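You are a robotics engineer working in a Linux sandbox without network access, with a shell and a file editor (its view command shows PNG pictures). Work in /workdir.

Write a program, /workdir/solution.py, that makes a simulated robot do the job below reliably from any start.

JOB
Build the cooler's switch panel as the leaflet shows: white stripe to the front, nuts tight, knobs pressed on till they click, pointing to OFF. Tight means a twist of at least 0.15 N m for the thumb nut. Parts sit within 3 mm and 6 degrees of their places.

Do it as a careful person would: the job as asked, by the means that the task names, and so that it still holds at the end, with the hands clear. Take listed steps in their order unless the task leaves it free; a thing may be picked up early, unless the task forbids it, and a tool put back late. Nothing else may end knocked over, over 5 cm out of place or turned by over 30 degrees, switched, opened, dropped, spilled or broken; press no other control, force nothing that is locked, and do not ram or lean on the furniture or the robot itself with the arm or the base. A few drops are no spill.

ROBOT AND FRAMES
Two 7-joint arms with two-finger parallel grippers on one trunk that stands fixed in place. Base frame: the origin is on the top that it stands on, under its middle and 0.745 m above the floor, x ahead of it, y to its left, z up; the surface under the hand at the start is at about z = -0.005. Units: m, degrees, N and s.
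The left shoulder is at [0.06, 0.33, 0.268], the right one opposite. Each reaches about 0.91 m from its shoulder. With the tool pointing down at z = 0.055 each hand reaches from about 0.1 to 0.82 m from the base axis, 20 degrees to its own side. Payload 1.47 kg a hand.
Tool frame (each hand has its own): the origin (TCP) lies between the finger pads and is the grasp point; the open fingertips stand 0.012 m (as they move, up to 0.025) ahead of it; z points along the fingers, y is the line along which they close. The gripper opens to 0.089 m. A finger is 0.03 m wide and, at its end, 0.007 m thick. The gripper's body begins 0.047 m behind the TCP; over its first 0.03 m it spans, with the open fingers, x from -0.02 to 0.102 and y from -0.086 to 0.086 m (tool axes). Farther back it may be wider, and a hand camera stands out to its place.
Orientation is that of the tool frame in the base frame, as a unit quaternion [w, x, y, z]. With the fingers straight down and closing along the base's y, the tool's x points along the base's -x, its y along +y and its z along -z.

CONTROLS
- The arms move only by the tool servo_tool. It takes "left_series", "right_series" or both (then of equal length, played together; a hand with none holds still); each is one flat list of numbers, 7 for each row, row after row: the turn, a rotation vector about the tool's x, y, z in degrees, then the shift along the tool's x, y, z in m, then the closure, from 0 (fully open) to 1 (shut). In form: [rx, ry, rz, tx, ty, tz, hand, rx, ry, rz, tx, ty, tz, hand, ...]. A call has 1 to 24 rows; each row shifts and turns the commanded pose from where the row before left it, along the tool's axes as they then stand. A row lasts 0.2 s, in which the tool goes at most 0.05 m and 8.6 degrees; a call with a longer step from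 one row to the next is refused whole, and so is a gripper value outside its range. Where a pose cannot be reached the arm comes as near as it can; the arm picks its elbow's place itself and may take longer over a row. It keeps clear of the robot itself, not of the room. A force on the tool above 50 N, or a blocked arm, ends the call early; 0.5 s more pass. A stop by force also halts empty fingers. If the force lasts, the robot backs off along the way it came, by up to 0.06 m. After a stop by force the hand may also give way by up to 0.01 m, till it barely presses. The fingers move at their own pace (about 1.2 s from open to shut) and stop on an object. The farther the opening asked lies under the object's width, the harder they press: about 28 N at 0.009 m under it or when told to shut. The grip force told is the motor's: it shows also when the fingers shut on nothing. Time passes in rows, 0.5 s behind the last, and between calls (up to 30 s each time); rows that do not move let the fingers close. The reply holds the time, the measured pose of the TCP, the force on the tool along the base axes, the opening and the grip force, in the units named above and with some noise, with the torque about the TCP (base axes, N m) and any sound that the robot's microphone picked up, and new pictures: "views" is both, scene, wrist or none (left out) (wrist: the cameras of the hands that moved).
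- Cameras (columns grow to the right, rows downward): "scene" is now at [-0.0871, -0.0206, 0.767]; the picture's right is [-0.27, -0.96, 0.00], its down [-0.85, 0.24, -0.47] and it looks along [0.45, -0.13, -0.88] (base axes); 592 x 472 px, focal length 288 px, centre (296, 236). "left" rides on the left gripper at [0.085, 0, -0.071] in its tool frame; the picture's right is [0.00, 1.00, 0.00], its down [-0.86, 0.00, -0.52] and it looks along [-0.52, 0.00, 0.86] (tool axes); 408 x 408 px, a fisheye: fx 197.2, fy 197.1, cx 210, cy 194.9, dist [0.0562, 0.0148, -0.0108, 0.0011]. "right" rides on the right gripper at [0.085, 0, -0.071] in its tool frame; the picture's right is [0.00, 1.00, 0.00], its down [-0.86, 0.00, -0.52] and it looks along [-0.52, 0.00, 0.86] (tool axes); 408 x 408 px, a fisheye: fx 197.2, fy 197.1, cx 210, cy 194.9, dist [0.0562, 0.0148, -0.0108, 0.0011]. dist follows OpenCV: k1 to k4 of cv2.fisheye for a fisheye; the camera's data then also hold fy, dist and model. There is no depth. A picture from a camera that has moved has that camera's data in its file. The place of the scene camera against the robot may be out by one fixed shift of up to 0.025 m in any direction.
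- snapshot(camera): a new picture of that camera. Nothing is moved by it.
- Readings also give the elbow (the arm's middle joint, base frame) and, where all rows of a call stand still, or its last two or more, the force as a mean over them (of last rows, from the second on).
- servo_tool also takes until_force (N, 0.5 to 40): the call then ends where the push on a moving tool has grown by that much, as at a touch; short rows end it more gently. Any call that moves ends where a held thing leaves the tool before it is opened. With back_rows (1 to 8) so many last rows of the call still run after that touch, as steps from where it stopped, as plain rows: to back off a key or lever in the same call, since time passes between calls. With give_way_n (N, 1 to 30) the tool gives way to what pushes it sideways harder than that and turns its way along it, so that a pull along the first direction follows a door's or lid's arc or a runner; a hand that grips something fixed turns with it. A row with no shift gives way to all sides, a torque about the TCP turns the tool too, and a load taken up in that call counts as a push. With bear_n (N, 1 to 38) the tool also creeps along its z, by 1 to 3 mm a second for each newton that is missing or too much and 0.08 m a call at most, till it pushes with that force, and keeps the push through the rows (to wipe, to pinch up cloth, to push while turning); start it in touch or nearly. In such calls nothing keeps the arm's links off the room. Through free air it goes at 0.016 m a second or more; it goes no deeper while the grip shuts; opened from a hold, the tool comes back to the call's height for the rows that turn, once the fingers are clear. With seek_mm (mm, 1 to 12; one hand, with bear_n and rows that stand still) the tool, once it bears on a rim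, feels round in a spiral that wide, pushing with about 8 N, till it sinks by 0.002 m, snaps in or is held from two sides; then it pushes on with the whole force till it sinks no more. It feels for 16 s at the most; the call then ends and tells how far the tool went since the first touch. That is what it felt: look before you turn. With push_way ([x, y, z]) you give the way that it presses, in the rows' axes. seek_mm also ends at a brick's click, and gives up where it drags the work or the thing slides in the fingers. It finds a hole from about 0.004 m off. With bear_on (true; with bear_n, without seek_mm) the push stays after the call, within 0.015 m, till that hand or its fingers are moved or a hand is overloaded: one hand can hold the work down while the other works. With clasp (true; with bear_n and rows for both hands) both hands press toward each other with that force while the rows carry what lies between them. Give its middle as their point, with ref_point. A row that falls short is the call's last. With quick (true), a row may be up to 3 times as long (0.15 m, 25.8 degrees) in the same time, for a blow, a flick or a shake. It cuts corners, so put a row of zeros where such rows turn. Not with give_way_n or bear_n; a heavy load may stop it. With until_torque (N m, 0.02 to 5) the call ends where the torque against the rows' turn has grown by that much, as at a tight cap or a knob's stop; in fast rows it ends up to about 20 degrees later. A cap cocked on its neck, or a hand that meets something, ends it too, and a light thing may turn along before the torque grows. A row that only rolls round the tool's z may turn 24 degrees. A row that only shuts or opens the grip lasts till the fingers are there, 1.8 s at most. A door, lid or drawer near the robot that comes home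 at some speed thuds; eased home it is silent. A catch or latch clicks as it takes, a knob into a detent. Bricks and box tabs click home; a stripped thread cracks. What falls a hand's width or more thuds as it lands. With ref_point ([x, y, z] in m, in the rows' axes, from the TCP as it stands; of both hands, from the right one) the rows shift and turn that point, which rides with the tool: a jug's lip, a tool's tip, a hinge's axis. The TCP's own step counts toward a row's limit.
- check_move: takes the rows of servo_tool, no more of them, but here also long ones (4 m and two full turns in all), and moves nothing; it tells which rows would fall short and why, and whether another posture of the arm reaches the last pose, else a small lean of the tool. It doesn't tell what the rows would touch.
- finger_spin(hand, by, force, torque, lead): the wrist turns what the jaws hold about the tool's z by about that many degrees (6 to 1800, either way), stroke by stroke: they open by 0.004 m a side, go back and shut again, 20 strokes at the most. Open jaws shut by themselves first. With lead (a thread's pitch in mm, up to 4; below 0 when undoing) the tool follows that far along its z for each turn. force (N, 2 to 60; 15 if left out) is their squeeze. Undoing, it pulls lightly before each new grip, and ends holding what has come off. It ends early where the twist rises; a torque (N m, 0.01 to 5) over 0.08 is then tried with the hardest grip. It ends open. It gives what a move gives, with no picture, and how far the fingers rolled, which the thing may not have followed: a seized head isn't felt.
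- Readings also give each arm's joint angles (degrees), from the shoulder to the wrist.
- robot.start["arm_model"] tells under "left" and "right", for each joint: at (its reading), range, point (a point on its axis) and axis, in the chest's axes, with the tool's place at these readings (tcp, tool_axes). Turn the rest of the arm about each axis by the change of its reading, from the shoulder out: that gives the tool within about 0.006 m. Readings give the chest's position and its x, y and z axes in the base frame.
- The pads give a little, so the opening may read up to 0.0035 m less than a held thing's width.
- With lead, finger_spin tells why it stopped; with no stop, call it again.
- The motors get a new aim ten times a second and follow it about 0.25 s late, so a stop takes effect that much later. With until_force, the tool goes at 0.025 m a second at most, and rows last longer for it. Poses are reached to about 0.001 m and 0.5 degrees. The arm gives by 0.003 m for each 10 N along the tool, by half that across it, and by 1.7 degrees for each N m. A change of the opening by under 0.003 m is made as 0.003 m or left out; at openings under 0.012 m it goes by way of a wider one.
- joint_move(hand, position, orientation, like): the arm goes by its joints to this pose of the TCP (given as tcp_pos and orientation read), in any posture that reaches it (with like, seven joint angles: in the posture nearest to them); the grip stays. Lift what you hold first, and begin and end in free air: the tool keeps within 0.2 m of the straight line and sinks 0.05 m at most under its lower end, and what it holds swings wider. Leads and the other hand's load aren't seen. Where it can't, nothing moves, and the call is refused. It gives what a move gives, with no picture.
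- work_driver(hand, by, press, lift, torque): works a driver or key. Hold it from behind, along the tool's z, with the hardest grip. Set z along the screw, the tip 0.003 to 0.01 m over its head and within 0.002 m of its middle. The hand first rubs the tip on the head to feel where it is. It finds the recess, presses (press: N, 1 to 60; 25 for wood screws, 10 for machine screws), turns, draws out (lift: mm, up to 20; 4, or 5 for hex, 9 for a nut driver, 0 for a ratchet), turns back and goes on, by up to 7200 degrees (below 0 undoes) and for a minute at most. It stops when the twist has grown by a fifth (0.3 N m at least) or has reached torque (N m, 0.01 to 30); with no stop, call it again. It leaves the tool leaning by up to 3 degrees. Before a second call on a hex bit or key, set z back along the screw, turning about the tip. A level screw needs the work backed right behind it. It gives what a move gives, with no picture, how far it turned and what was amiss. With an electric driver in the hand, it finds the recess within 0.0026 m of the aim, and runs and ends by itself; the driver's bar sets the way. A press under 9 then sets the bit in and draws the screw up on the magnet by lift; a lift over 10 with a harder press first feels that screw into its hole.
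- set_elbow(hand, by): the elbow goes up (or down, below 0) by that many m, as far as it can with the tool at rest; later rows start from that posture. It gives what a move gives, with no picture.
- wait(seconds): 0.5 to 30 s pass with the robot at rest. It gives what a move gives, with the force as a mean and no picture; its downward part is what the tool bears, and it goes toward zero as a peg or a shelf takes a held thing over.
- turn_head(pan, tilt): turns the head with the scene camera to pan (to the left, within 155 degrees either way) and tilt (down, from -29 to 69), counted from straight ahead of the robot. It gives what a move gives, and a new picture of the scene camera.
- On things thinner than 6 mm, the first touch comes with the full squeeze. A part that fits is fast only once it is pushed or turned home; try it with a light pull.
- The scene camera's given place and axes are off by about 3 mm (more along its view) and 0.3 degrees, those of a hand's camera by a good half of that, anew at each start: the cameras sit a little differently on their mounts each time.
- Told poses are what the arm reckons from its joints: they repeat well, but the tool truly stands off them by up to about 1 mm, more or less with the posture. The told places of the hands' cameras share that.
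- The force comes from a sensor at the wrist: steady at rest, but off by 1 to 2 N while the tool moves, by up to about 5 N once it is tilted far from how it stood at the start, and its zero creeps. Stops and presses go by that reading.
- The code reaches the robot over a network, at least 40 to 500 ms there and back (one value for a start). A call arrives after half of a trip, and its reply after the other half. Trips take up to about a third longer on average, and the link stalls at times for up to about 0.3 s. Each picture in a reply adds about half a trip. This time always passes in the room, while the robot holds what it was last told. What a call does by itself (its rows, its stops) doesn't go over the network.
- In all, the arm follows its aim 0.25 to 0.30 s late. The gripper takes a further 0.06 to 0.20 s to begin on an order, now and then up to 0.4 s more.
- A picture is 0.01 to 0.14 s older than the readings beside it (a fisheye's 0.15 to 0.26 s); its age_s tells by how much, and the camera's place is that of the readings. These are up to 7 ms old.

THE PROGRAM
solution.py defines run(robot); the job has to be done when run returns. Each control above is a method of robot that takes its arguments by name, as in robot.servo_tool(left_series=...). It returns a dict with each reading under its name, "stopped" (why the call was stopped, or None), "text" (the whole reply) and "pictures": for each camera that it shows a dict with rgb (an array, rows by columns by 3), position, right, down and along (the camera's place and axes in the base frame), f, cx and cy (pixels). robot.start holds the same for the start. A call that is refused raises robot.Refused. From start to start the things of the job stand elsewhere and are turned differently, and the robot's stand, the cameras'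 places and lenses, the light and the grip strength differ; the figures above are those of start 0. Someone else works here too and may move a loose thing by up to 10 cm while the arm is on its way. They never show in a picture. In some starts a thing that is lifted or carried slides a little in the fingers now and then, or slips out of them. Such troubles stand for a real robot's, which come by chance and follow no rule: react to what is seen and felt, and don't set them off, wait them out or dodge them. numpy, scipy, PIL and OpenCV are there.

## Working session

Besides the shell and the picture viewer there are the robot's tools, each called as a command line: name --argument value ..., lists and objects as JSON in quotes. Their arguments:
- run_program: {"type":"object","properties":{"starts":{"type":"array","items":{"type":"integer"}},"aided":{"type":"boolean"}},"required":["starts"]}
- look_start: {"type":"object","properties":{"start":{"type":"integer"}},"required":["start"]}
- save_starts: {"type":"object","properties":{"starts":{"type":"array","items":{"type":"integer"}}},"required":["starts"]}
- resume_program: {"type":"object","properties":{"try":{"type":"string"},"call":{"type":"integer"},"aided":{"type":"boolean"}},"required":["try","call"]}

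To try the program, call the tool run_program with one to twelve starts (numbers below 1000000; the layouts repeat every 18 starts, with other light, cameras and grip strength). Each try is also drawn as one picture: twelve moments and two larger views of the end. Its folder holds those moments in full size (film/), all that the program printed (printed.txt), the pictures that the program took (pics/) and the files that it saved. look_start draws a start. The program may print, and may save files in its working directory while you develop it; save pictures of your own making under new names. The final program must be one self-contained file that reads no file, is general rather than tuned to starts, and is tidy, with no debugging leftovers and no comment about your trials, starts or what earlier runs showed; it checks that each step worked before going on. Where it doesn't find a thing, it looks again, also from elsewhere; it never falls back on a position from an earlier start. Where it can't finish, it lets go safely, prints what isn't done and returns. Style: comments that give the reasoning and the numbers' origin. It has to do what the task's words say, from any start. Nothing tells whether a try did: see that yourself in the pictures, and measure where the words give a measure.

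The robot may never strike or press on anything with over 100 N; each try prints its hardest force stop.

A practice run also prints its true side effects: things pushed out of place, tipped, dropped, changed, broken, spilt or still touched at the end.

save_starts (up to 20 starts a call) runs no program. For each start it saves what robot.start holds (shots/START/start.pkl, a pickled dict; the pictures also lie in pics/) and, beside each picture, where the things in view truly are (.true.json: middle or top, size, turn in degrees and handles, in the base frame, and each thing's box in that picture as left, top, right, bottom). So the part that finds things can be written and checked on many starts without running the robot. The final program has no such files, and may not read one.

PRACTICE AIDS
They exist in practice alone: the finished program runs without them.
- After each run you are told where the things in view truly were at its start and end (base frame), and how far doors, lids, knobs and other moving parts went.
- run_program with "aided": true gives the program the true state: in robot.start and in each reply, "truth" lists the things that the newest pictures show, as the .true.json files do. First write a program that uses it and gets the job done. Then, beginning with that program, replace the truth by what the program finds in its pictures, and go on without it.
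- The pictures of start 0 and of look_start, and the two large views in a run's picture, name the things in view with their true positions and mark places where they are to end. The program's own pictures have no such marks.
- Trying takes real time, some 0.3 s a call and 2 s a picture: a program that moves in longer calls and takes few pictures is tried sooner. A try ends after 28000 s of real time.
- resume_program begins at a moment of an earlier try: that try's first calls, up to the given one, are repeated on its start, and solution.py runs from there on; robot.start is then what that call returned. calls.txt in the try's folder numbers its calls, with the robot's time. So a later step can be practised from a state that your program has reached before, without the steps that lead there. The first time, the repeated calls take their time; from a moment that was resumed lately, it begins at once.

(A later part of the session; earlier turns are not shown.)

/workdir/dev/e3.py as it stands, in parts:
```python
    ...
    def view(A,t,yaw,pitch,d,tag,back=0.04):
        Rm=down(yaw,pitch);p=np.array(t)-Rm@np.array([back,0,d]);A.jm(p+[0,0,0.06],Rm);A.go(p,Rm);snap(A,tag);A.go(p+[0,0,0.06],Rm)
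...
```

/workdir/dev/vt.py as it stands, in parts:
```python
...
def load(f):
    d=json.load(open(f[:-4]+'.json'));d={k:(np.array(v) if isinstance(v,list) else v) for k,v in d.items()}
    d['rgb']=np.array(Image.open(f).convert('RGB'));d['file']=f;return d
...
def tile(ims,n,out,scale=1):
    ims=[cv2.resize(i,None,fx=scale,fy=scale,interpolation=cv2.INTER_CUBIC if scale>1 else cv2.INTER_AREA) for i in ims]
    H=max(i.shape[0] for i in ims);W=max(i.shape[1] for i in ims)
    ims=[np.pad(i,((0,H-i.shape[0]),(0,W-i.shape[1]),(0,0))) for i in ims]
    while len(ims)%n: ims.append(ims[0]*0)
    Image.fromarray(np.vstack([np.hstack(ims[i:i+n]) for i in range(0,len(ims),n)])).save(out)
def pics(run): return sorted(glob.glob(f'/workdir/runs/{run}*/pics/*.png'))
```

View /tmp/b.png

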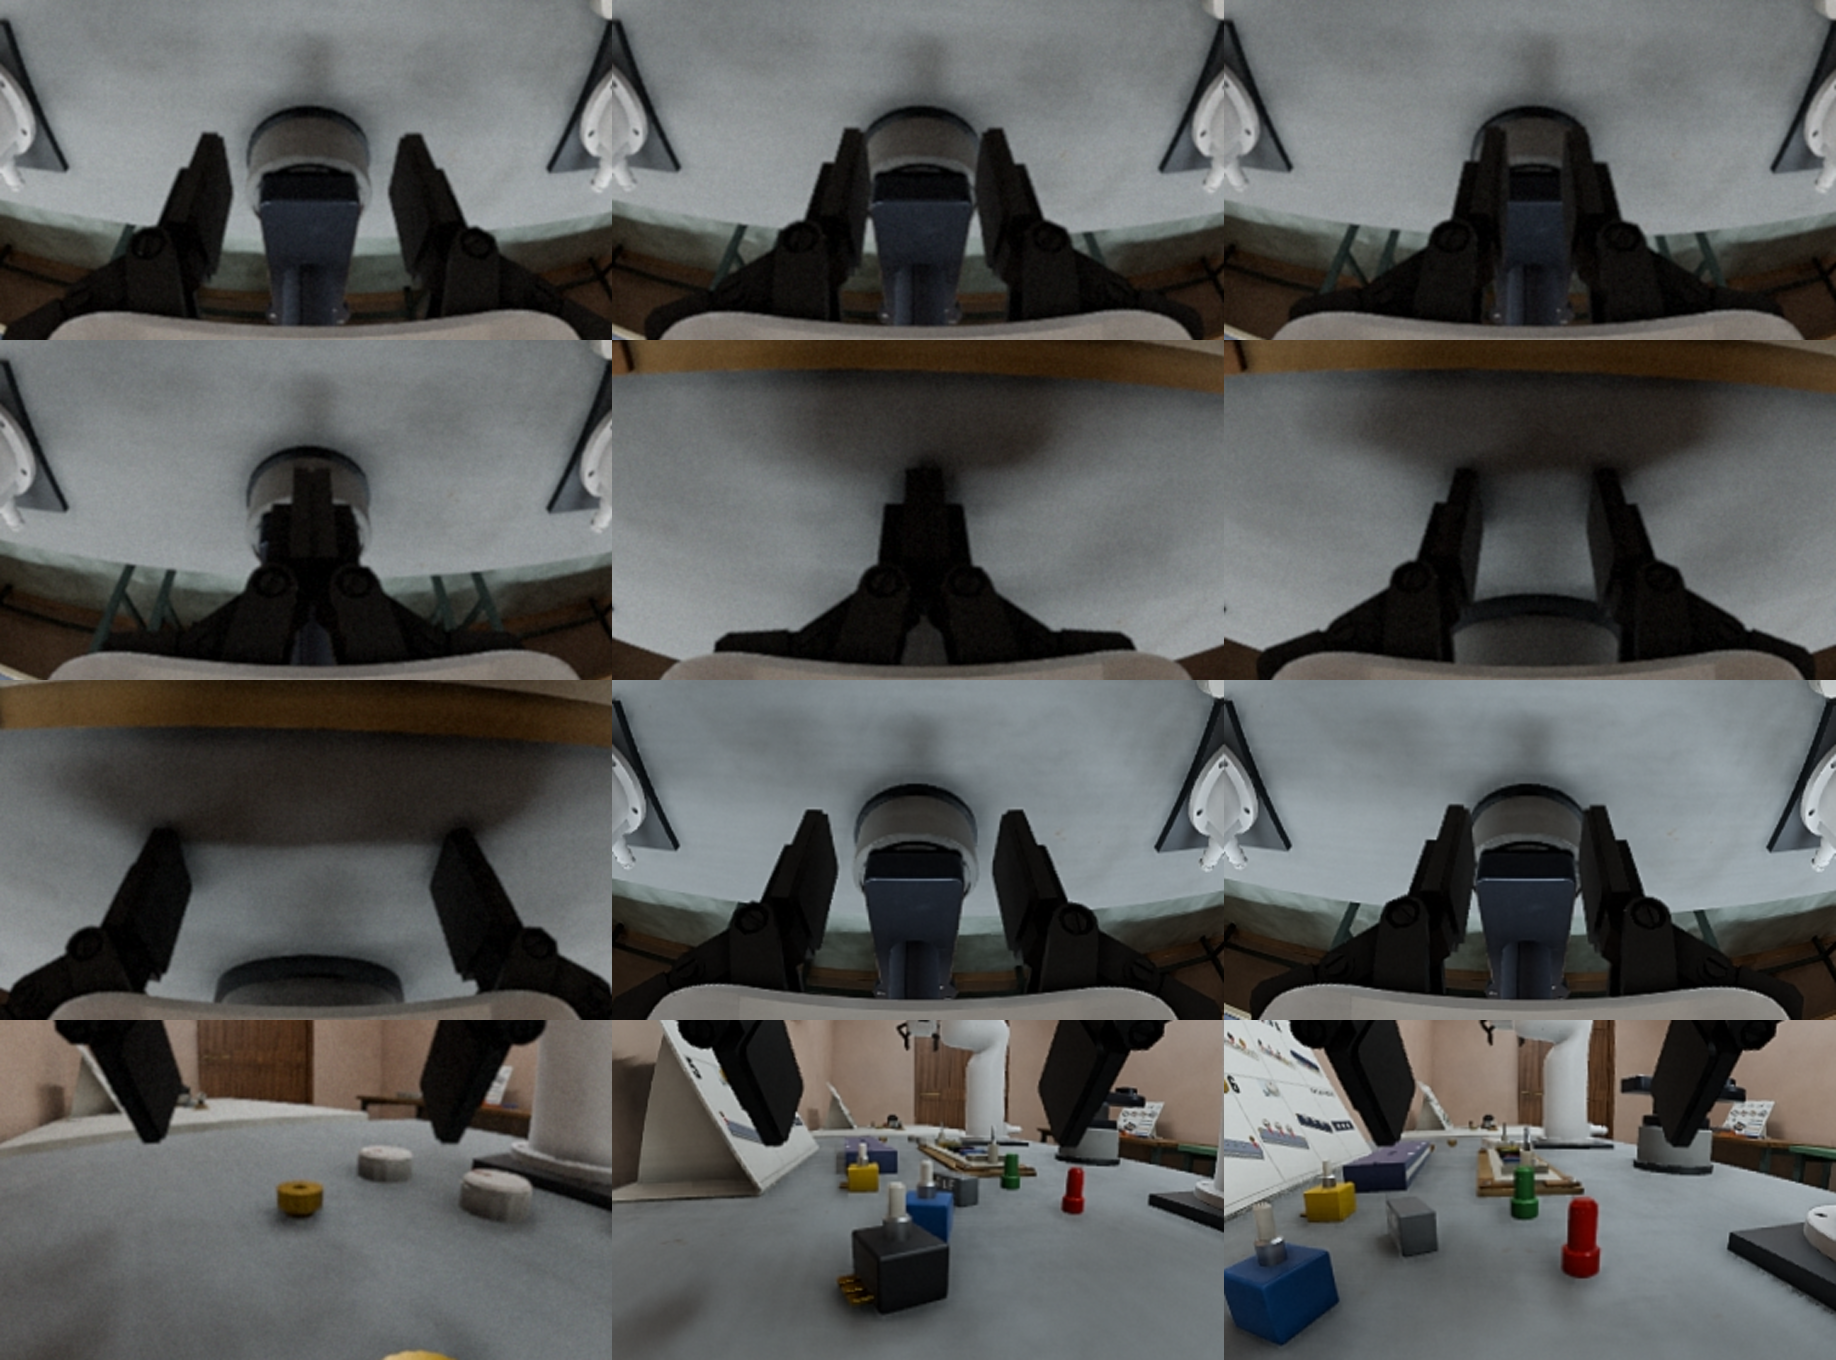

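```bash
mkdir -p /workdir/src; cd /workdir/src; cat > a_head.py <<'E'
"""Builds the cooler's switch panel in the leaflet's order."""
import itertools

import cv2
import numpy as np
from scipy import ndimage
from scipy.spatial.transform import Rotation

MM = 0.001
UP = np.array([0.0, 0.0, 1.0])


# ----------------------------------------------------------------------------
# Poses: 4 x 4 matrices, metres and degrees
# ----------------------------------------------------------------------------

def turn(axis, degrees):
    """Rotation matrices about axis 0, 1 or 2."""
    a = np.radians(degrees)
    i, j = (axis + 1) % 3, (axis + 2) % 3
    m = np.zeros(np.shape(a) + (3, 3))
    m[..., axis, axis] = 1
    m[..., i, i] = m[..., j, j] = np.cos(a)
    m[..., j, i] = np.sin(a)
    m[..., i, j] = -np.sin(a)
    return m


def pose(place=(0, 0, 0), rotation=None, yaw=0.0):
    m = np.eye(4)
    m[:3, :3] = turn(2, yaw) if rotation is None else rotation
    m[:3, 3] = place
    return m


def inverse(m):
    return pose(-m[:3, :3].T @ m[:3, 3], m[:3, :3].T)


def apply(m, points):
    return np.asarray(points) @ m[:3, :3].T + m[:3, 3]


def shifted(m, by):
    return pose(m[:3, 3] + by, m[:3, :3])


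def nudged(m, step):
    """m shifted by step[:3] and turned about its own origin by step[3:] (radians)."""
    return pose(m[:3, 3] + step[:3], cv2.Rodrigues(np.array(step[3:], float))[0] @ m[:3, :3])


def yaw_of(m):
    return np.degrees(np.arctan2(m[1, 0], m[0, 0]))


def lean_of(m):
    return np.degrees(np.arccos(np.clip(m[2, 2], -1, 1)))


def wrap(degrees, period=360.0):
    return (degrees + period / 2) % period - period / 2


def norm(v):
    return np.sqrt(np.sum(np.square(v), axis=-1))


def unit(v):
    return v / (norm(v)[..., None] + 1e-12)


def apart(a, b):
    """Distance and angle between two poses."""
    cos = (np.trace(a[:3, :3].T @ b[:3, :3]) - 1) / 2
    return norm(a[:3, 3] - b[:3, 3]), np.degrees(np.arccos(np.clip(cos, -1, 1)))


E
cat > b_shape.py <<'E'
# ----------------------------------------------------------------------------
# Shapes: boxes and upright cylinders, used both for seeing and for clearance
# ----------------------------------------------------------------------------

# Colours as the cameras show them once the bench top is scaled to a grey of 115.
COLOURS = {
    'bench': (115, 115, 115), 'blue': (12, 62, 122), 'black': (30, 30, 30),
    'yellow': (165, 125, 12), 'red': (135, 15, 10), 'green': (24, 82, 30),
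    'brass': (135, 90, 12), 'navy': (48, 55, 100), 'white': (178, 170, 164),
    'cream': (165, 158, 142), 'wood': (135, 98, 58), 'steel': (140, 135, 130),
    'grey': (116, 116, 117), 'slate': (66, 66, 66), 'hole': (14, 14, 14),
    'flank': (118, 112, 106),
}
LABELS = list(COLOURS)
PALETTE = np.array([COLOURS[name] for name in LABELS], np.float32)


def box(colour, x0, x1, y0, y1, z0, z1):
    return colour, (x0, y0, z0), (x1, y1, z1), False, 0


def cyl(colour, radius, z0, z1, x=0, y=0, bore=0):
    return colour, (x - radius, y - radius, z0), (x + radius, y + radius, z1), True, bore


class Shape:
    """A rigid thing made of solids, which are given in millimetres."""

    def __init__(self, *solids):
        colour, low, high, is_round, bore = zip(*solids)
        low, high = np.array(low) * MM, np.array(high) * MM
        self.solids = solids
        self.label = np.array([LABELS.index(c) for c in colour])
        self.centre, self.half = (low + high) / 2, np.abs(high - low) / 2
        self.round, self.bore = np.array(is_round), np.array(bore) * MM
        self.low, self.high = (self.centre - self.half).min(0), (self.centre + self.half).max(0)
        self.middle = (self.low + self.high) / 2
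        self._rims = None

    def rims(self):
        """Points along all sharp edges, about 2 mm apart, with their tangents."""
        if self._rims is None:
            points, tangents, owner = [], [], []
            for n, (c, h, is_round, bore) in enumerate(zip(self.centre, self.half, self.round, self.bore)):
                for side in (1, -1) if h[2] > 0.3 * MM else (1,):
                    for r in [r for r in (h[0], bore) if is_round and r > 0]:
                        a = np.linspace(0, 2 * np.pi, int(np.clip(r / MM * 3, 12, 48)), False)
                        points.append(c + np.c_[r * np.cos(a), r * np.sin(a), 0 * a + side * h[2]])
                        tangents.append(np.c_[-np.sin(a), np.cos(a), 0 * a])
                    for axis, other in itertools.product(range(3), (1, -1)):
                        if is_round or h[axis] < 0.9 * MM:
                            continue
                        count = int(np.clip(h[axis] / MM, 1, 40))
                        u = np.tile(np.insert([float(other), side], axis, 0), (count, 1))
                        u[:, axis] = np.linspace(-1, 1, count + 2)[1:-1]
                        points.append(c + u * h)
                        tangents.append(np.tile(np.eye(3)[axis], (count, 1)))
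            self._rims = np.concatenate(points), np.concatenate(tangents)
        return self._rims

    def outline(self, eye):
        """The rims plus the cylinders' flanks as they are seen from eye."""
        points, tangents = ([a] for a in self.rims())
        for c, h in zip(self.centre[self.round], self.half[self.round]):
            across = unit(np.array([c[1] - eye[1], eye[0] - c[0], 0])) * h[0]
            rise = np.linspace(-1, 1, int(h[2] / MM) + 2)[1:-1, None] * h[2] * UP
            points += [c + across + rise, c - across + rise]
            tangents.append(np.tile(UP, (2 * len(rise), 1)))
        return np.concatenate(points), np.concatenate(tangents)

    def cast(self, eye, points, grow=0.0):
        """First hit of the rays eye -> points: its label (0 for none) and its share of the way."""
        o = (eye - self.centre).astype(np.float32)
        d = (points - eye).astype(np.float32) + np.float32(1e-9)
        h = (self.half + grow).astype(np.float32)
        mid, span = -o.T[:, None] / d.T[..., None], h.T[:, None] / np.abs(d.T[..., None])
        near, far = (mid - span).max(0), (mid + span).min(0)
        k = self.round
        if k.any():
            flat = (d[:, :2] ** 2).sum(1)[:, None]
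            closest = -(d[:, :2] @ o[k, :2].T) / flat
            miss = (d[:, :1] * o[k, 1] - d[:, 1:2] * o[k, 0]) ** 2 / flat
            outer = np.sqrt(np.maximum(h[k, 0] ** 2 - miss, 0) / flat)
            inner = np.sqrt(np.maximum(self.bore[k] ** 2 - miss, 0) / flat)
            enter = np.maximum(near[:, k], closest - outer)
            near[:, k] = np.where(np.abs(enter - closest) < inner, closest + inner, enter)
            far[:, k] = np.minimum(far[:, k], closest + outer)
        near[(near >= far) | (near <= 0)] = np.inf
        share = near.min(1)
        return np.where(np.isfinite(share), self.label[near.argmin(1)], 0), share

    def distance(self, points):
        """Signed distance of points from the nearest solid."""
        rel = np.abs(points[..., None, :] - self.centre)
        d = rel - self.half
        k = self.round
        d[..., k, 0] = norm(rel[..., k, :2]) - self.half[k, 0]
        d[..., k, 1] = -1
        return (norm(np.maximum(d, 0)) + np.minimum(d.max(-1), 0)).min(-1)


E
cat > c_models.py <<'E'
def switch_shape(colour):
    return Shape(box(colour, -15, 15, -13, 13, 0, 20), cyl('steel', 5, 20, 28), cyl('white', 3, 28, 40),
                 *[box('brass', x - 2.4, x + 2.4, 13, 21, 4.4, 4.9) for x in (-7, 0, 7)])


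def switch_seat(colour, x):
    return [box(colour, x - 18.5, x - 16, -16.5, 16.5, 9, 17), box(colour, x + 16, x + 18.5, -16.5, 16.5, 9, 17),
            box(colour, x - 16, x + 16, -16.5, -14, 9, 17),
            box(colour, x - 16, x - 11.5, 14, 16.5, 9, 17), box(colour, x + 11.5, x + 16, 14, 16.5, 9, 17)]


CHASSIS = Shape(box('wood', -162, 162, -43, 43, 0, 6), box('cream', -148, 148, -29, 29, 8.8, 9),
                *switch_seat('blue', -72), *switch_seat('black', 0), *switch_seat('yellow', 72),
                cyl('red', 11.5, 9, 17, x=-36, bore=9), cyl('green', 12.5, 9, 17, x=36, bore=10),
                box('cream', 102, 118, -18, 18, 9, 21),
                *[s for x in (-137, 137) for s in (cyl('cream', 6, 9, 32, x=x), cyl('steel', 3, 32, 55, x=x))])
PLATE = Shape(box('navy', -148, 148, -29, 29, 0, 26), box('white', -144, 144, -29.2, -29, 8, 18),
              *[cyl('hole', r, 25.9, 26.1, x=x) for x, r in ((-137, 3.5), (-72, 6), (-36, 7), (0, 6), (36, 7.5), (72, 6), (137, 3.5))])
LAMP = Shape(cyl('red', 8, 0, 12), cyl('red', 6, 12, 31))
FUSE = Shape(cyl('green', 9, 0, 12), cyl('green', 6.5, 12, 32))
CAPACITOR = Shape(box('slate', -9, 9, -18, 18, 0, 20.9), box('grey', -9, 9, -18, 18, 20.9, 21))
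NUT = Shape(cyl('brass', 7, 0, 4), cyl('brass', 11, 4, 14), cyl('hole', 3, 13.9, 14.1))
KNOB = Shape(cyl('flank', 19, 0, 16), cyl('white', 18, 16, 18), box('red', -1.2, 1.2, 6, 17, 18, 18.2))


def fingertip(gap):
    return np.sqrt(0.055 ** 2 - (gap / 2 - 0.009) ** 2) - 0.0298


def finger_shape(gap):
    g, tip = gap / 2 / MM, fingertip(gap) / MM
    return Shape(*[solid for s in (1, -1) for solid in (
        box('hole', -15, 15, s * g, s * (g + 6.5), tip - 38, tip),
        box('hole', -15, 15, s * (g + 2), s * (g + 12), tip - 45, tip - 18))])


E
cat > d_vision.py <<'E'
# ----------------------------------------------------------------------------
# Seeing: fit a shape's outline to the edges in one or more pictures
# ----------------------------------------------------------------------------

class View:
    """One picture with the pose of its camera."""

    def __init__(self, picture, arm=None):
        self.picture, self.arm = picture, arm
        axes = np.c_[picture['right'], picture['down'], picture['along']]
        self.told = pose(picture['position'], Rotation.from_matrix(axes).as_matrix())
        self.tool, self.gap = (arm.tool, arm.gap) if arm else (None, None)
        self.rgb = cv2.GaussianBlur(np.asarray(picture['rgb'], np.float32), (0, 0), 0.6)

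    @property
    def camera(self):
        return self.told @ self.arm.lens_error if self.arm else self.told

    @property
    def eye(self):
        return self.camera[:3, 3]

    def pixels(self, local):
        """Pixels of points that are given in the camera's own frame."""
        p = self.picture
        radius = norm(local[..., :2]) + 1e-12
        if p.get('model') == 'fisheye':
            angle = np.minimum(np.arctan2(radius, local[..., 2]), 1.5)
            scale = angle * np.polyval([*p['dist'][::-1], 1], angle ** 2) / radius
        else:
            scale = 1 / np.maximum(local[..., 2], 1e-3)
        return local[..., :2] * scale[..., None] * [p['f'], p.get('fy', p['f'])] + [p['cx'] - PC, p['cy'] - PC]

    def project(self, points):
        return self.pixels(apply(inverse(self.camera), points))

    def shows(self, points):
        """Whether points are inside the picture and not behind this camera's own hand."""
        uv = self.project(points)
        size = np.array(self.rgb.shape[1::-1])
        ok = ((uv > 4) & (uv < size - 5)).all(-1)
        if self.arm:
            ok &= (norm(uv - size / 2) < 215) & (uv[..., 1] < self.picture['cy'] + 100)
            back = inverse(self.tool)
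            ok &= finger_shape(self.gap).cast(apply(back, self.eye), apply(back, points), 1.5 * MM)[0] == 0
        return ok

PC = 0.0

def sample(image, uv):
    uv = np.asarray(uv, np.float32)
    return cv2.remap(image, uv[..., 0], uv[..., 1], cv2.INTER_CUBIC, borderMode=cv2.BORDER_REPLICATE)


def borders(view, shape, at, masked=True):
    """Outline points where one colour meets another: points, pixels, normals, both labels."""
    eye = apply(inverse(at), view.eye)
    points, tangents = shape.outline(eye)
    pixel = norm(points - eye)[:, None] / view.picture['f']
    across = unit(np.cross(tangents, points - eye)) * pixel
    # Both colours have to be over a pixel wide, or blur would merge two edges.
    probes = np.concatenate([points + s * across for s in (-1.2, -0.1, 0.1, 1.2)])
    label = shape.cast(eye, probes)[0].reshape(4, -1)
    keep = (label[0] == label[1]) & (label[1] != label[2]) & (label[2] == label[3])
    if masked and keep.any():
        keep[keep] = view.shows(apply(at, points[keep]))
    points, tangents, across = points[keep], tangents[keep], across[keep]
    uv, ahead, beside = view.project(apply(at, np.array([points, points + tangents * 1e-4, points + across])))
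    normal = unit(ahead - uv)[:, ::-1] * [1, -1]
    normal *= np.sign(((beside - uv) * normal).sum(1))[:, None]
    return points, uv, normal, label[1, keep], label[2, keep]


def contrast(step, before, after):
    """How strongly colour steps (points x samples x 3) go the way their labels promise."""
    promised = PALETTE[after] - PALETTE[before]
    signed = np.einsum('nkc,nc->nk', step, unit(promised))
    # Between like colours the light decides which side is brighter.
    return np.where(norm(promised)[:, None] > 60, signed, np.abs(step.sum(-1)) / np.sqrt(3))


def match(view, shape, at, reach, masked=True):
    """Seeks each border point's edge within reach pixels: points, normals, pixels, weights."""
    points, uv, normal, before, after = borders(view, shape, at, masked)
    if not len(points):
        return points, normal, uv, np.zeros(0)
    offsets = np.arange(-reach - 1, reach + 1.01, 0.5)
    profile = sample(view.rgb, uv[:, None] + offsets[:, None] * normal[:, None])
    slope = contrast(profile[:, 2:] - profile[:, :-2], before, after)
    left, mid, right = slope[:, :-2], slope[:, 1:-1], slope[:, 2:]
    peak = (mid >= left) & (mid > right) & (mid > 0)
    best = (peak * mid * np.exp(-(offsets[2:-2] / reach) ** 2)).argmax(1)
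    left, mid, right, peak = (a[np.arange(len(best)), best] for a in (left, mid, right, peak))
    found = offsets[2:-2][best] + peak * 0.25 * (left - right) / np.minimum(left - 2 * mid + right, -1e-6)
    # Grain gives slopes of about 3 grey levels a pixel.
    weight = peak * np.clip((mid - 3) / 9, 0, 1)
    return points, normal, uv + found[:, None] * normal, weight


def misfit(view, matched, at, camera=None):
    points, normal, found, _ = matched
    local = apply(inverse(view.camera if camera is None else camera) @ at, points)
    return ((view.pixels(local) - found) * normal).sum(1)


def solve(residual, weight, spread, width, start=None):
    """Robust Gauss-Newton; spread is each unknown's prior scatter (0 keeps it fixed)."""
    spread = np.asarray(spread, float)
    x = np.zeros(len(spread)) if start is None else np.array(start)
    free = np.flatnonzero(spread)
    r0 = residual(x)
    slope = np.stack([(residual(x + 1e-5 * np.eye(len(x))[i]) - r0) / 1e-5 for i in free], 1)
    step, prior = np.zeros(len(free)), 1 / spread[free] ** 2
    for _ in range(5):
        weighted = slope.T * weight / (1 + ((r0 + slope @ step) / width) ** 2) ** 2
        step = -np.linalg.solve(weighted @ slope + np.diag(prior), weighted @ r0 + prior * x[free])
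    x[free] += step
    return x


ON_BENCH = (0.01, 0.01, 0, 0, 0, 0.3)
LEVEL = (0.01, 0.01, 0.01, 0, 0, 0.3)
FREE = (0.01, 0.01, 0.01, 0.2, 0.2, 0.2)


def refine(views, shape, at, spread=ON_BENCH, reaches=(5, 3, 2, 2), masked=True):
    """The pose near at that fits best, and the share of the outline that is found there."""
    quality = 0.0
    for reach in reaches:
        matched = [match(v, shape, at, reach, masked) for v in views]
        weight = np.concatenate([m[3] for m in matched])
        if weight.sum() < 6:
            return at, 0.0

        def residual(x):
            return np.concatenate([misfit(v, m, nudged(at, x)) for v, m in zip(views, matched)])

        x = solve(residual, weight, spread, reach / 2)
        quality = np.mean(np.sqrt(weight) * (np.abs(residual(x)) < 0.9))
        at = nudged(at, x)
    return at, quality


E
cd ../dev; cat > lib.py <<'E'
import glob,pickle,sys,time,json
for _f in sorted(glob.glob('/workdir/src/*.py')): exec(compile(open(_f).read(),_f,'exec'))
from vt import tile,load,pics
np.set_printoptions(precision=4,suppress=True,linewidth=170)
def overlay(v,items,size=None,scale=5,masked=True):
    U=[borders(v,s,T,masked)[1] for s,T in items];uv=np.concatenate(U)
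    if not len(uv): return np.zeros((10,10,3),np.uint8)
    c=(uv.min(0)+uv.max(0))/2
    w,h=size if size else (uv.max(0)-uv.min(0)+16).astype(int)
    M=np.array([[scale,0,(w/2-c[0])*scale],[0,scale,(h/2-c[1])*scale]])
    im=cv2.warpAffine(np.ascontiguousarray(v.picture['rgb']),M,(int(w*scale),int(h*scale)),flags=cv2.INTER_CUBIC)
    im=np.clip(im*1.3,0,255).astype(np.uint8)
    for p in uv@M[:,:2].T+M[:,2]: cv2.circle(im,(int(round(p[0])),int(round(p[1]))),1,(255,0,255),-1)
    return im
def fmt(T): return f'{(T[:3,3]*1000).round(2)} yaw {yaw_of(T):.2f} lean {lean_of(T):.2f}'
class FakeArm:
    def __init__(s,n): s.side=n;s.lens_error=np.eye(4)
    def take(s,r):
        q=r[s.side+'_orientation'];s.tool=pose(r[s.side+'_tcp_pos'],Rotation.from_quat([*q[1:],q[0]]).as_matrix());s.gap=r[s.side+'_finger_gap']
E
cat > t2.py <<'E'
from lib import *
import lib
L=pickle.load(open(glob.glob('../runs/005*/log.pkl')[0],'rb'))
A={n:FakeArm(n) for n in ('left','right')};V=[]
for l in L:
    A[l[1]].take(l[2]);V.append(View(l[3],A[l[1]]))
for v in V[:3]+V[15:18]: print((inverse(v.tool)@v.told)[:3].ravel())
print([t for t in L[0][4] if 'chassis' in t['name']])
C=pose([0.2135,-0.031,-0.009],yaw=-91.7)
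for i in list(range(6))+list(range(15,21)):
    t=time.time();T,q=refine([V[i]],CHASSIS,C,FREE);print(i,fmt(T),q,time.time()-t)
for pc in (0,0.5):
  lib.PC=pc
  for n,idx in (('right',range(6)),('left',range(15,21))):
    vs=[V[i] for i in idx];T=C;A[n].lens_error=np.eye(4)
    for reach in (6,4,2,2,2):
        ms=[match(v,CHASSIS,T,reach) for v in vs];w=np.concatenate([m[3] for m in ms])
        f=lambda x:np.concatenate([misfit(v,m,nudged(T,x[:6]),v.told@nudged(A[n].lens_error,x[6:])) for v,m in zip(vs,ms)])
        x=solve(f,w,[.01,.01,.01,.01,.01,.1]+[.01]*3+[.01]*3,reach/2);r=f(x);T=nudged(T,x[:6]);A[n].lens_error=nudged(A[n].lens_error,x[6:])
    E=A[n].lens_error;print(n,fmt(T),E[:3,3]*1000,np.degrees(cv2.Rodrigues(E[:3,:3])[0].ravel()),np.median(abs(r)))
tile([overlay(V[i],[(CHASSIS,T)],(340,110),5) for i in (15,18,20)],1,'/tmp/b.png')
E
python3 t2.py
```

```text
[ 0.0009 -0.8575 -0.5145  0.0849  1.      0.0015 -0.0007 -0.0004  0.0014 -0.5144  0.8575 -0.0702]
[ 0.002  -0.8557 -0.5175  0.0855  1.      0.0029 -0.001  -0.0008  0.0023 -0.5175  0.8557 -0.0703]
[-0.0006 -0.8563 -0.5164  0.0848  1.     -0.0015  0.0013 -0.     -0.0019 -0.5164  0.8563 -0.0702]
[-0.0011 -0.8574 -0.5146  0.0848  1.     -0.0004 -0.0015  0.0014  0.0011 -0.5146  0.8574 -0.0704]
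[ 0.0006 -0.8557 -0.5175  0.0852  1.      0.0014 -0.0012  0.001   0.0018 -0.5175  0.8557 -0.0702]
[-0.0002 -0.856  -0.517   0.0853  1.     -0.0005  0.0004  0.0011 -0.0006 -0.517   0.856  -0.0701]
[{'name': 'panel chassis', 'centre': [0.214, -0.033, 0.021], 'size': [0.296, 0.058, 0.049], 'yaw': -92.0, 'tilt': 0, 'foot_top_z': [-0.003, 0.046]}]
0 [216.15 -33.88  -6.21] yaw -91.72 lean 0.55 0.781869879769644 0.11108207702636719
1 [213.08 -33.97  -6.78] yaw -91.80 lean 0.53 0.876974885875066 0.09476900100708008
2 [216.07 -31.32  -7.03] yaw -91.87 lean 0.60 0.8300318895343533 0.09409070014953613
3 [213.28 -31.41  -6.29] yaw -91.74 lean 0.22 0.8659225836403164 0.09573912620544434
4 [213.12 -31.2   -5.38] yaw -91.80 lean 0.38 0.8202457699938961 0.09455204010009766
5 [212.1  -31.73  -6.33] yaw -91.50 lean 0.77 0.7019555602348956 0.09577107429504395
15 [216.3  -32.    -7.31] yaw -91.59 lean 0.73 0.8230617736559225 0.09613990783691406
16 [214.92 -34.05  -7.77] yaw -91.65 lean 0.16 0.8731053557858728 0.09360408782958984
17 [213.65 -30.55  -7.91] yaw -91.69 lean 0.30 0.8733308364372318 0.09661984443664551
18 [212.81 -33.03  -7.54] yaw -91.56 lean 0.32 0.8822450361632465 0.09544515609741211
19 [212.51 -32.98  -7.21] yaw -91.66 lean 0.44 0.8841190245910772 0.09523296356201172
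20 [212.85 -33.45  -7.88] yaw -91.46 lean 0.57 0.7474811653517377 0.09532046318054199
right [214.65 -32.61  -7.05] yaw -91.74 lean 0.16 [-1.0493  1.3336  1.6764] [ 0.2469 -0.1072 -0.0807] 0.3998730348190612
left [214.41 -32.42  -7.34] yaw -91.69 lean 0.12 [0.8522 1.0103 0.7306] [-0.1816 -0.1268  0.0214] 0.3671779579695887
right [214.66 -32.62  -7.06] yaw -91.75 lean 0.20 [-1.1652  1.2025  1.7096] [ 0.3551 -0.2124 -0.0822] 0.40803149615244294
left [214.42 -32.42  -7.38] yaw -91.68 lean 0.15 [0.7675 0.8619 0.803 ] [-0.0719 -0.2411  0.013 ] 0.3688814686370065
```

View /tmp/b.png

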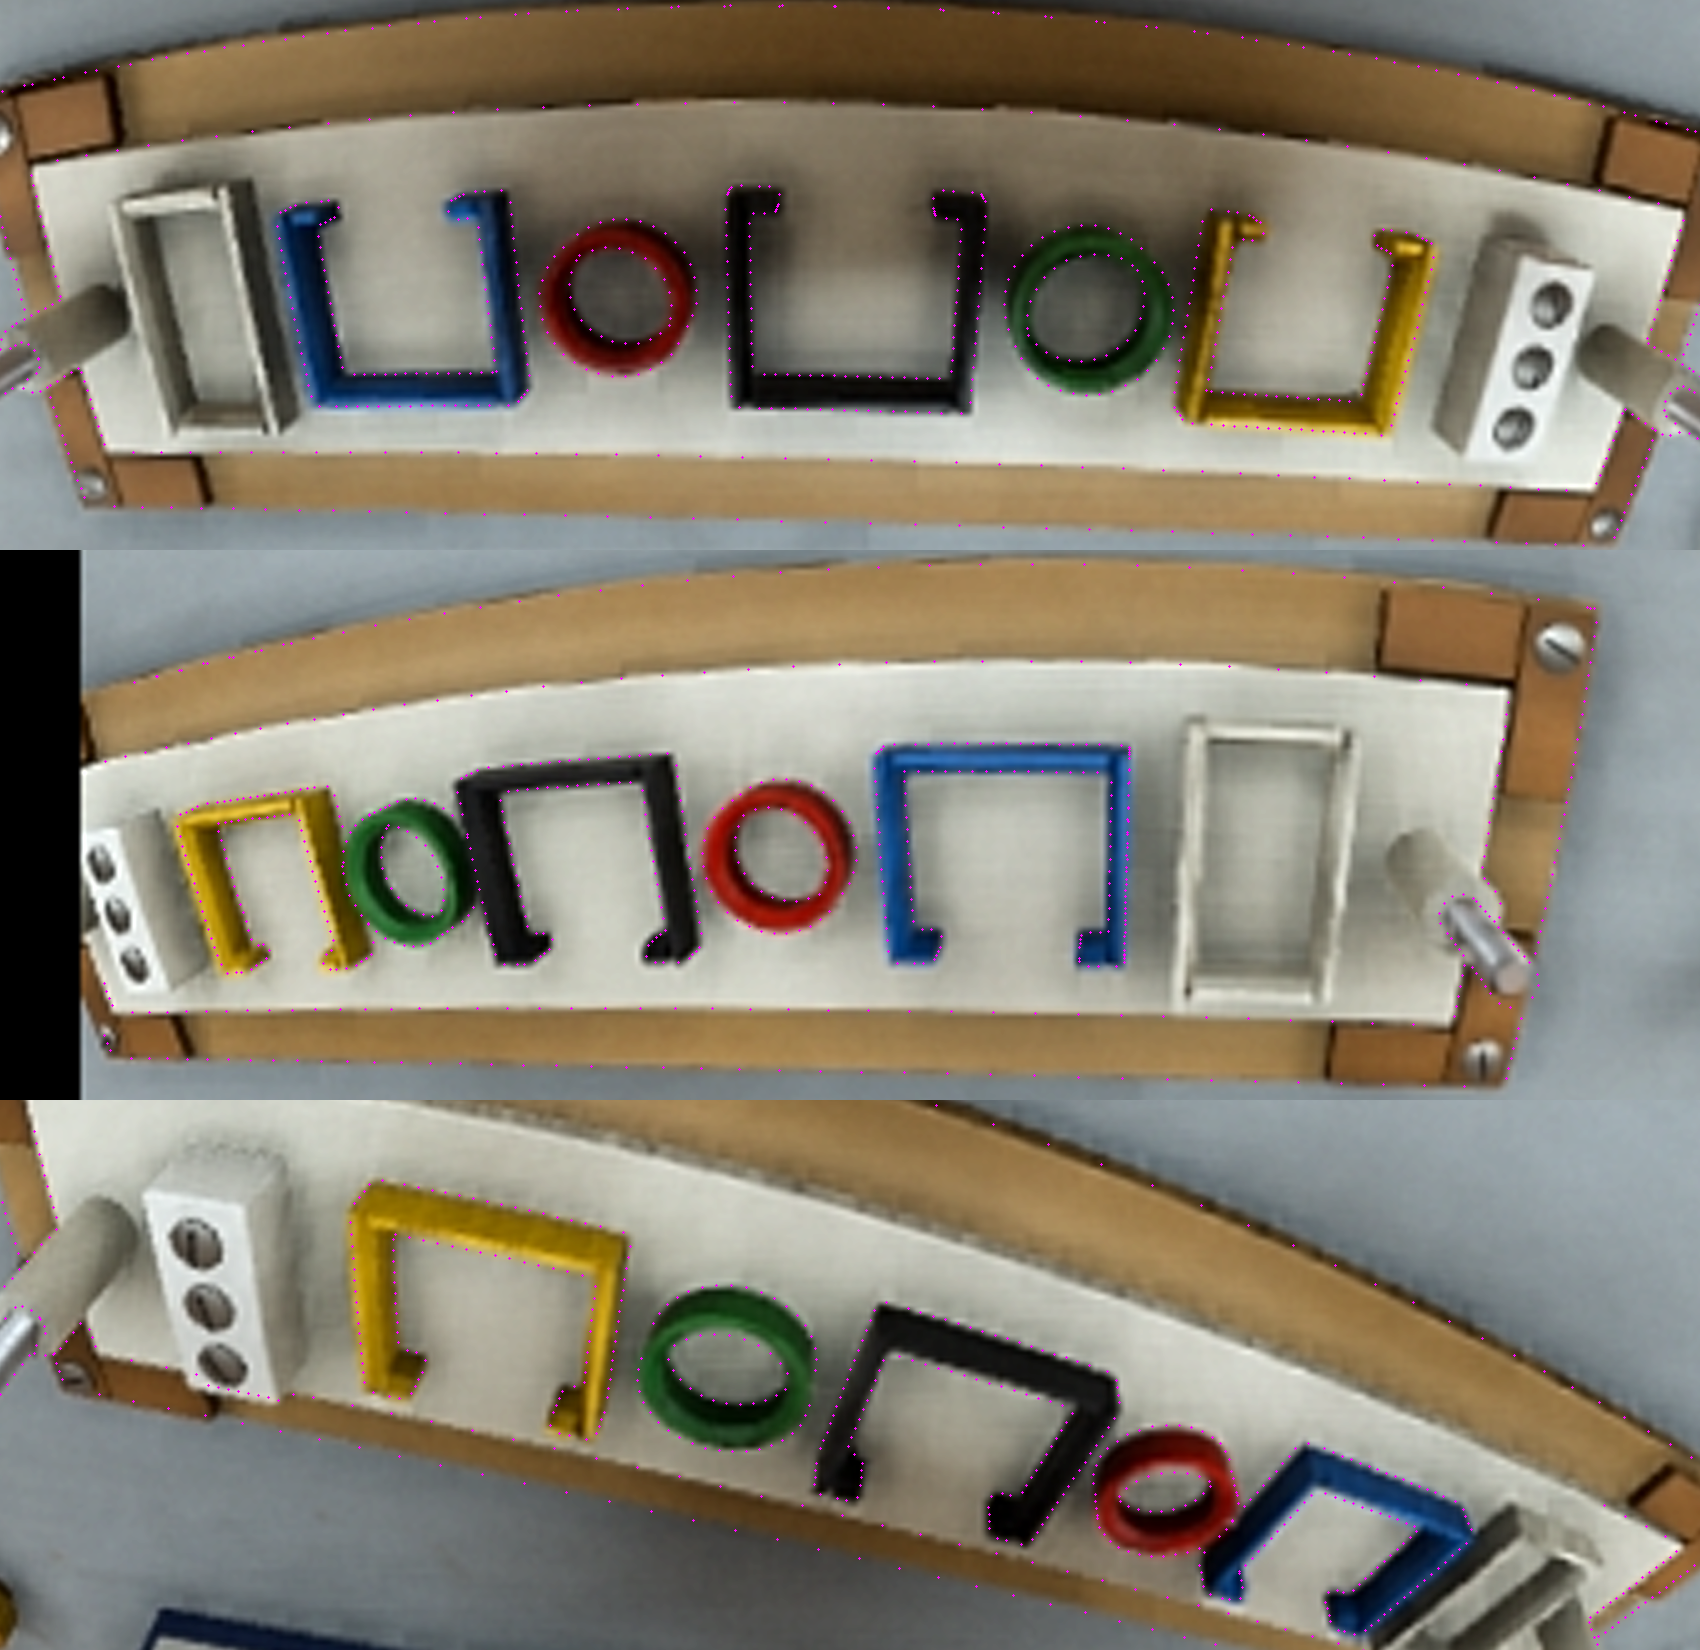

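```bash
cd /workdir/dev; cat > dims.py <<'E'
from lib import *
def bind(shape,P):
    best=np.full(len(P),1e9);I=np.zeros(len(P),int);B=np.zeros(len(P),bool)
    for n,(c,h,rd,b) in enumerate(zip(shape.centre,shape.half,shape.round,shape.bore)):
        rel=np.abs(P-c)
        for isb in ((0,1) if b>0 else (0,)):
            if rd: e=np.abs(norm(rel[:,:2])-(b if isb else h[0]))+np.maximum(rel[:,2]-h[2],0)
            else: e=np.sort(np.abs(rel-h),1)[:,:2].sum(1)+np.maximum(rel-h,0).sum(1)
            k=e<best-1e-9;best[k]=e[k];I[k]=n;B[k]=isb
    H=shape.half[I].copy();H[B,:2]=shape.bore[I][B,None]
    return I,B,(P-shape.centre[I])/H
def unbind(shape,b):
    I,B,U=b;H=shape.half[I].copy();H[B,:2]=shape.bore[I][B,None];return shape.centre[I]+U*H
def fitdims(make,par,obs,poses,spread=ON_BENCH,arms=(),masked=True,reaches=(5,3,2,2,2,2)):
    """obs: (view, pose index, key)"""
    names=list(par);p=np.array([par[n] for n in names],float);poses=list(poses);np_=len(p);nP=len(poses)
    def T_of(v,i,x=None):
        if i is None: return v.tool
        return poses[i] if x is None else nudged(poses[i],x[np_+6*i:np_+6*i+6])
    for reach in reaches:
        S={k:make(k,**dict(zip(names,p))) for _,_,k in obs}
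        ms=[match(v,S[k],T_of(v,i),reach,masked) for v,i,k in obs];bs=[bind(S[o[2]],m[0]) for o,m in zip(obs,ms)]
        w=np.concatenate([m[3] for m in ms])
        def f(x):
            S={k:make(k,**dict(zip(names,p+x[:np_]*1000))) for k in set(o[2] for o in obs)};out=[]
            for (v,i,k),m,b in zip(obs,ms,bs):
                cam=v.camera
                if v.arm in arms: j=np_+6*nP+6*arms.index(v.arm);cam=v.told@nudged(v.arm.lens_error,x[j:j+6])
                out.append(misfit(v,(unbind(S[k],b),)+m[1:],T_of(v,i,x),cam))
            return np.concatenate(out)
        x=solve(f,w,[0.002]*np_+list(spread)*nP+[.01]*6*len(arms),reach/2);r=f(x)
        p+=x[:np_]*1000;poses=[T_of(None,i,x) for i in range(nP)]
        for j,a in enumerate(arms): j=np_+6*nP+6*j;a.lens_error=nudged(a.lens_error,x[j:j+6])
    print({n:round(float(v),2) for n,v in zip(names,p)},'med',np.median(abs(r)).round(3))
    for T in poses: print('   ',fmt(T))
    for a in arms: E=a.lens_error;print('   ',a.side,E[:3,3]*1000,np.degrees(cv2.Rodrigues(E[:3,:3])[0].ravel()))
    return dict(zip(names,p)),poses
E
cat > t3.py <<'E'
from dims import *
L=pickle.load(open(glob.glob('../runs/005*/log.pkl')[0],'rb'))
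A={n:FakeArm(n) for n in ('left','right')};V=[]
for l in L:
    A[l[1]].take(l[2]);V.append(View(l[3],A[l[1]]))
M=inverse(V[0].tool)@V[0].told;W=[]
for f in pics('002')[3:]:
    p=load(f);a=A['left' if 'left' in f else 'right'];v=View(p,a);v.tool=v.told@inverse(M);v.gap=0.089;W.append(v)
def ch(k,wx,wy,wz,bx,by,ox,ix,oy,iy,h,lip,r1,b1,r2,b2,rh,sx,sr,s0,s1):
    def seat(c,x): return [box(c,x-ox,x-ix,-oy,oy,9,h),box(c,x+ix,x+ox,-oy,oy,9,h),box(c,x-ix,x+ix,-oy,-iy,9,h),box(c,x-ix,x-lip,iy,oy,9,h),box(c,x+lip,x+ix,iy,oy,9,h)]
    return Shape(box('wood',-wx,wx,-wy,wy,-1,wz),box('cream',-bx,bx,-by,by,5,9),*seat('blue',-72),*seat('black',0),*seat('yellow',72),cyl('red',r1,9,rh,x=-36,bore=b1),cyl('green',r2,9,rh,x=36,bore=b2),box('cream',102,118,-18,18,9,21),
      *[s for x in (-sx,sx) for s in (cyl('cream',6,9,s0,x=x),cyl('steel',sr,s0,s1,x=x))])
fitdims(ch,dict(wx=161,wy=42,wz=5,bx=148,by=29,ox=18.5,ix=16,oy=16.5,iy=14,h=17,lip=11.5,r1=11.5,b1=9,r2=12.5,b2=10,rh=17,sx=137,sr=3,s0=32,s1=54),
  [(V[i],0,0) for i in list(range(6))+list(range(15,21))]+[(W[i],0,0) for i in (9,10,11)],[pose([.2145,-.0325,-.007],yaw=-91.7)],LEVEL,tuple(A.values()))
def pl(k,x,y,h,s0,s1,r0,r1,r2,r3,sx):
    return Shape(box('navy',-x,x,-y,y,0,h),box('white',-144,144,-y-.2,-y,s0,s1),*[cyl('hole',r,h-.1,h+.1,x=x) for x,r in ((-sx,r0),(-72,r1),(-36,r2),(0,r1),(36,r3),(72,r1),(sx,r0))])
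Z=-0.009
fitdims(pl,dict(x=148,y=29,h=26,s0=8,s1=18,r0=3.5,r1=6,r2=7,r3=7.5,sx=137),[(v,0,0) for v in W[9:15]+[V[3],V[4],V[18],V[19]]],[pose([.361,-.056,Z],yaw=-88)])
LV=V[28:36]+W[17:20]
def near(T,vs,d=0.2): return [v for v in vs if norm(v.eye-T[:3,3])<d and v.shows(T[None,:3,3]).all()]
def sw(k,x,y,h,rb,hb,rs,hs,tx,tw,ty,tz):
    return Shape(box(k,-x,x,-y,y,0,h),cyl('steel',rb,h,hb),cyl('white',rs,hb,hs),*[box('brass',c-tw,c+tw,y,ty,tz-.25,tz+.25) for c in (-tx,0,tx)])
Ts=[pose([.338,.291,Z],yaw=-111),pose([.36,.351,Z],yaw=-73),pose([.369,.167,Z],yaw=-92)];Ts=[T@pose([0,-.004,0]) for T in Ts];ks=['blue','black','yellow']
p,Ts=fitdims(sw,dict(x=15,y=13,h=20,rb=5,hb=28,rs=3,hs=40,tx=7,tw=2.4,ty=21,tz=4.6),[(v,i,ks[i]) for i in range(3) for v in near(Ts[i],LV)],Ts)
ims=[overlay(v,[(sw(ks[i],**p),Ts[i])],(70,70),4) for i in range(3) for v in near(Ts[i],LV)[-3:]]
for k,xy,d in (('red',[.223,.268],dict(r0=8,h0=12,r1=6,h1=31)),('green',[.234,.185],dict(r0=9,h0=12,r1=6.5,h1=32))):
    T=pose(xy+[Z]);mk=lambda k,r0,h0,r1,h1:Shape(cyl(k,r0,0,h0),cyl(k,r1,h0,h1));p,(T,)=fitdims(mk,d,[(v,0,k) for v in near(T,LV)],[T]);ims+=[overlay(V[35],[(mk(k,**p),T)],(70,70),4)]
T=pose([.299,.224,Z],yaw=23);mk=lambda k,x,y,h:Shape(box('slate',-x,x,-y,y,0,h-.1),box('grey',-x,x,-y,y,h-.1,h));p,(T,)=fitdims(mk,dict(x=9,y=18,h=21),[(v,0,0) for v in near(T,LV)],[T]);ims+=[overlay(v,[(mk(k,**p),T)],(70,70),4) for v in near(T,LV)[:4]]
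RV=[V[13],V[14],W[15],W[16],W[12],W[11]]
Ts=[pose([.347,-.266,Z]),pose([.308,-.38,Z])];mk=lambda k,r,h0,h,rh:Shape(cyl('brass',7,0,h0),cyl('brass',r,h0,h),cyl('hole',rh,h-.1,h+.1))
p,Ts=fitdims(mk,dict(r=11,h0=4,h=14,rh=3),[(v,i,0) for i in range(2) for v in near(Ts[i],RV)],Ts);ims+=[overlay(V[13],[(mk(0,**p),Ts[1])],(70,70),4)]
Ts=[pose([.167,-.25,Z],yaw=-49),pose([.212,-.332,Z],yaw=-174),pose([.22,-.415,Z],yaw=-95)];mk=lambda k,r,h0,r1,h,w,y0,y1:Shape(cyl('flank',r,0,h0),cyl('white',r1,h0,h),box('red',-w,w,y0,y1,h,h+.2))
p,Ts=fitdims(mk,dict(r=19,h0=16,r1=18,h=18,w=1.2,y0=6,y1=17),[(v,i,0) for i in range(3) for v in near(Ts[i],RV,.25)],Ts);ims+=[overlay(v,[(mk(0,**p),Ts[1])],(70,70),4) for v in near(Ts[1],RV,.25)[:4]]
for a in A.values():
    Ms=[inverse(v.tool)@v.told for v in V if v.arm is a];M=pose(np.mean(Ms,0)[:3,3],Rotation.from_matrix(np.mean(Ms,0)[:3,:3]).as_matrix());print(M[:3].ravel())
    for v in V:
        if v.arm is a: v.tool=v.told@inverse(M)
def fg(gap,x0,x1,dg,t,dt,t2,z2):
    g,tip=gap*500+dg,fingertip(gap)*1000+dt
    return Shape(*[b for s in (1,-1) for b in (box('hole',x0,x1,s*g,s*(g+t),tip-38,tip),box('hole',x0,x1,s*(g+2),s*(g+t2),tip-45,tip-z2))])
for idx in ((0,1,2,6,10,11,12),(15,16,17,21,25,26,27)):
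    p,_=fitdims(fg,dict(x0=-15,x1=15,dg=0,t=6.5,dt=0,t2=12,z2=18),[(V[i],None,V[i].gap) for i in idx],[],masked=False)
tile(ims,6,'/tmp/b.png')
tile([overlay(V[i],[(fg(V[i].gap,**p),V[i].tool)],(280,110),3,False) for i in (21,25,26,28)],2,'/tmp/c.png')
E
time python3 t3.py
```

```text
{'wx': 163.39, 'wy': 44.24, 'wz': 3.55, 'bx': 147.74, 'by': 28.71, 'ox': 18.47, 'ix': 15.67, 'oy': 16.48, 'iy': 13.61, 'h': 15.4, 'lip': 11.11, 'r1': 11.39, 'b1': 8.5, 'r2': 12.49, 'b2': 9.39, 'rh': 15.24, 'sx': 137.57, 'sr': 2.39, 's0': 31.64, 's1': 52.22} med 0.377
    [214.5  -32.48  -6.57] yaw -91.64 lean 0.00
    left [0.8933 1.11   0.6109] [-0.2056 -0.1398 -0.0043]
    right [-0.9354  1.7819  1.7847] [ 0.4104 -0.102  -0.2236]
{'x': 148.08, 'y': 28.97, 'h': 26.16, 's0': 8.54, 's1': 16.69, 'r0': 3.36, 'r1': 5.68, 'r2': 6.75, 'r3': 7.22, 'sx': 137.12} med 0.394
    [361.36 -56.53  -9.  ] yaw -87.59 lean 0.00
{'x': 14.58, 'y': 12.62, 'h': 20.99, 'rb': 4.67, 'hb': 27.42, 'rs': 3.02, 'hs': 39.81, 'tx': 7.52, 'tw': 1.64, 'ty': 21.07, 'tz': 5.1} med 0.535
    [334.4  292.68  -9.  ] yaw -110.89 lean 0.00
    [356.61 349.63  -9.  ] yaw -73.78 lean 0.00
    [365.69 167.31  -9.  ] yaw -91.53 lean 0.00
{'r0': 7.71, 'h0': 10.53, 'r1': 5.74, 'h1': 29.3} med 0.297
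    [223.48 267.7   -9.  ] yaw -71.33 lean 0.00
{'r0': 8.78, 'h0': 12.78, 'r1': 6.44, 'h1': 29.9} med 0.171
    [234.12 184.6   -9.  ] yaw -3.25 lean 0.00
{'x': 8.24, 'y': 17.61, 'h': 21.09} med 0.419
    [299.23 224.23  -9.  ] yaw 23.43 lean 0.00
{'r': 10.78, 'h0': 5.77, 'h': 14.58, 'rh': 3.03} med 0.388
    [ 348.03 -266.39   -9.  ] yaw -21.93 lean 0.00
    [ 308.59 -380.22   -9.  ] yaw -32.18 lean 0.00
{'r': 19.17, 'h0': 15.94, 'r1': 18.55, 'h': 17.69, 'w': 1.19, 'y0': 4.34, 'y1': 16.74} med 0.294
    [ 167.82 -249.83   -9.  ] yaw -52.89 lean 0.00
    [ 213.01 -332.02   -9.  ] yaw -172.66 lean 0.00
    [ 220.63 -415.15   -9.  ] yaw -96.32 lean 0.00
[ 0.0004 -0.8564 -0.5164  0.0851  1.      0.0002  0.0005  0.0011 -0.0003 -0.5164  0.8564 -0.0702]
[ 0.0006 -0.8566 -0.5161  0.0849  1.      0.0006  0.0001 -0.0004  0.0002 -0.5161  0.8566 -0.0702]
{'x0': -13.68, 'x1': 14.94, 'dg': -0.17, 't': 7.44, 'dt': -2.72, 't2': 11.68, 'z2': 17.41} med 0.649
{'x0': -16.64, 'x1': 13.39, 'dg': 1.08, 't': 7.76, 'dt': 0.25, 't2': 9.12, 'z2': 18.08} med 0.687
real	0m5.497s
user	0m6.071s
sys	0m0.279s
```

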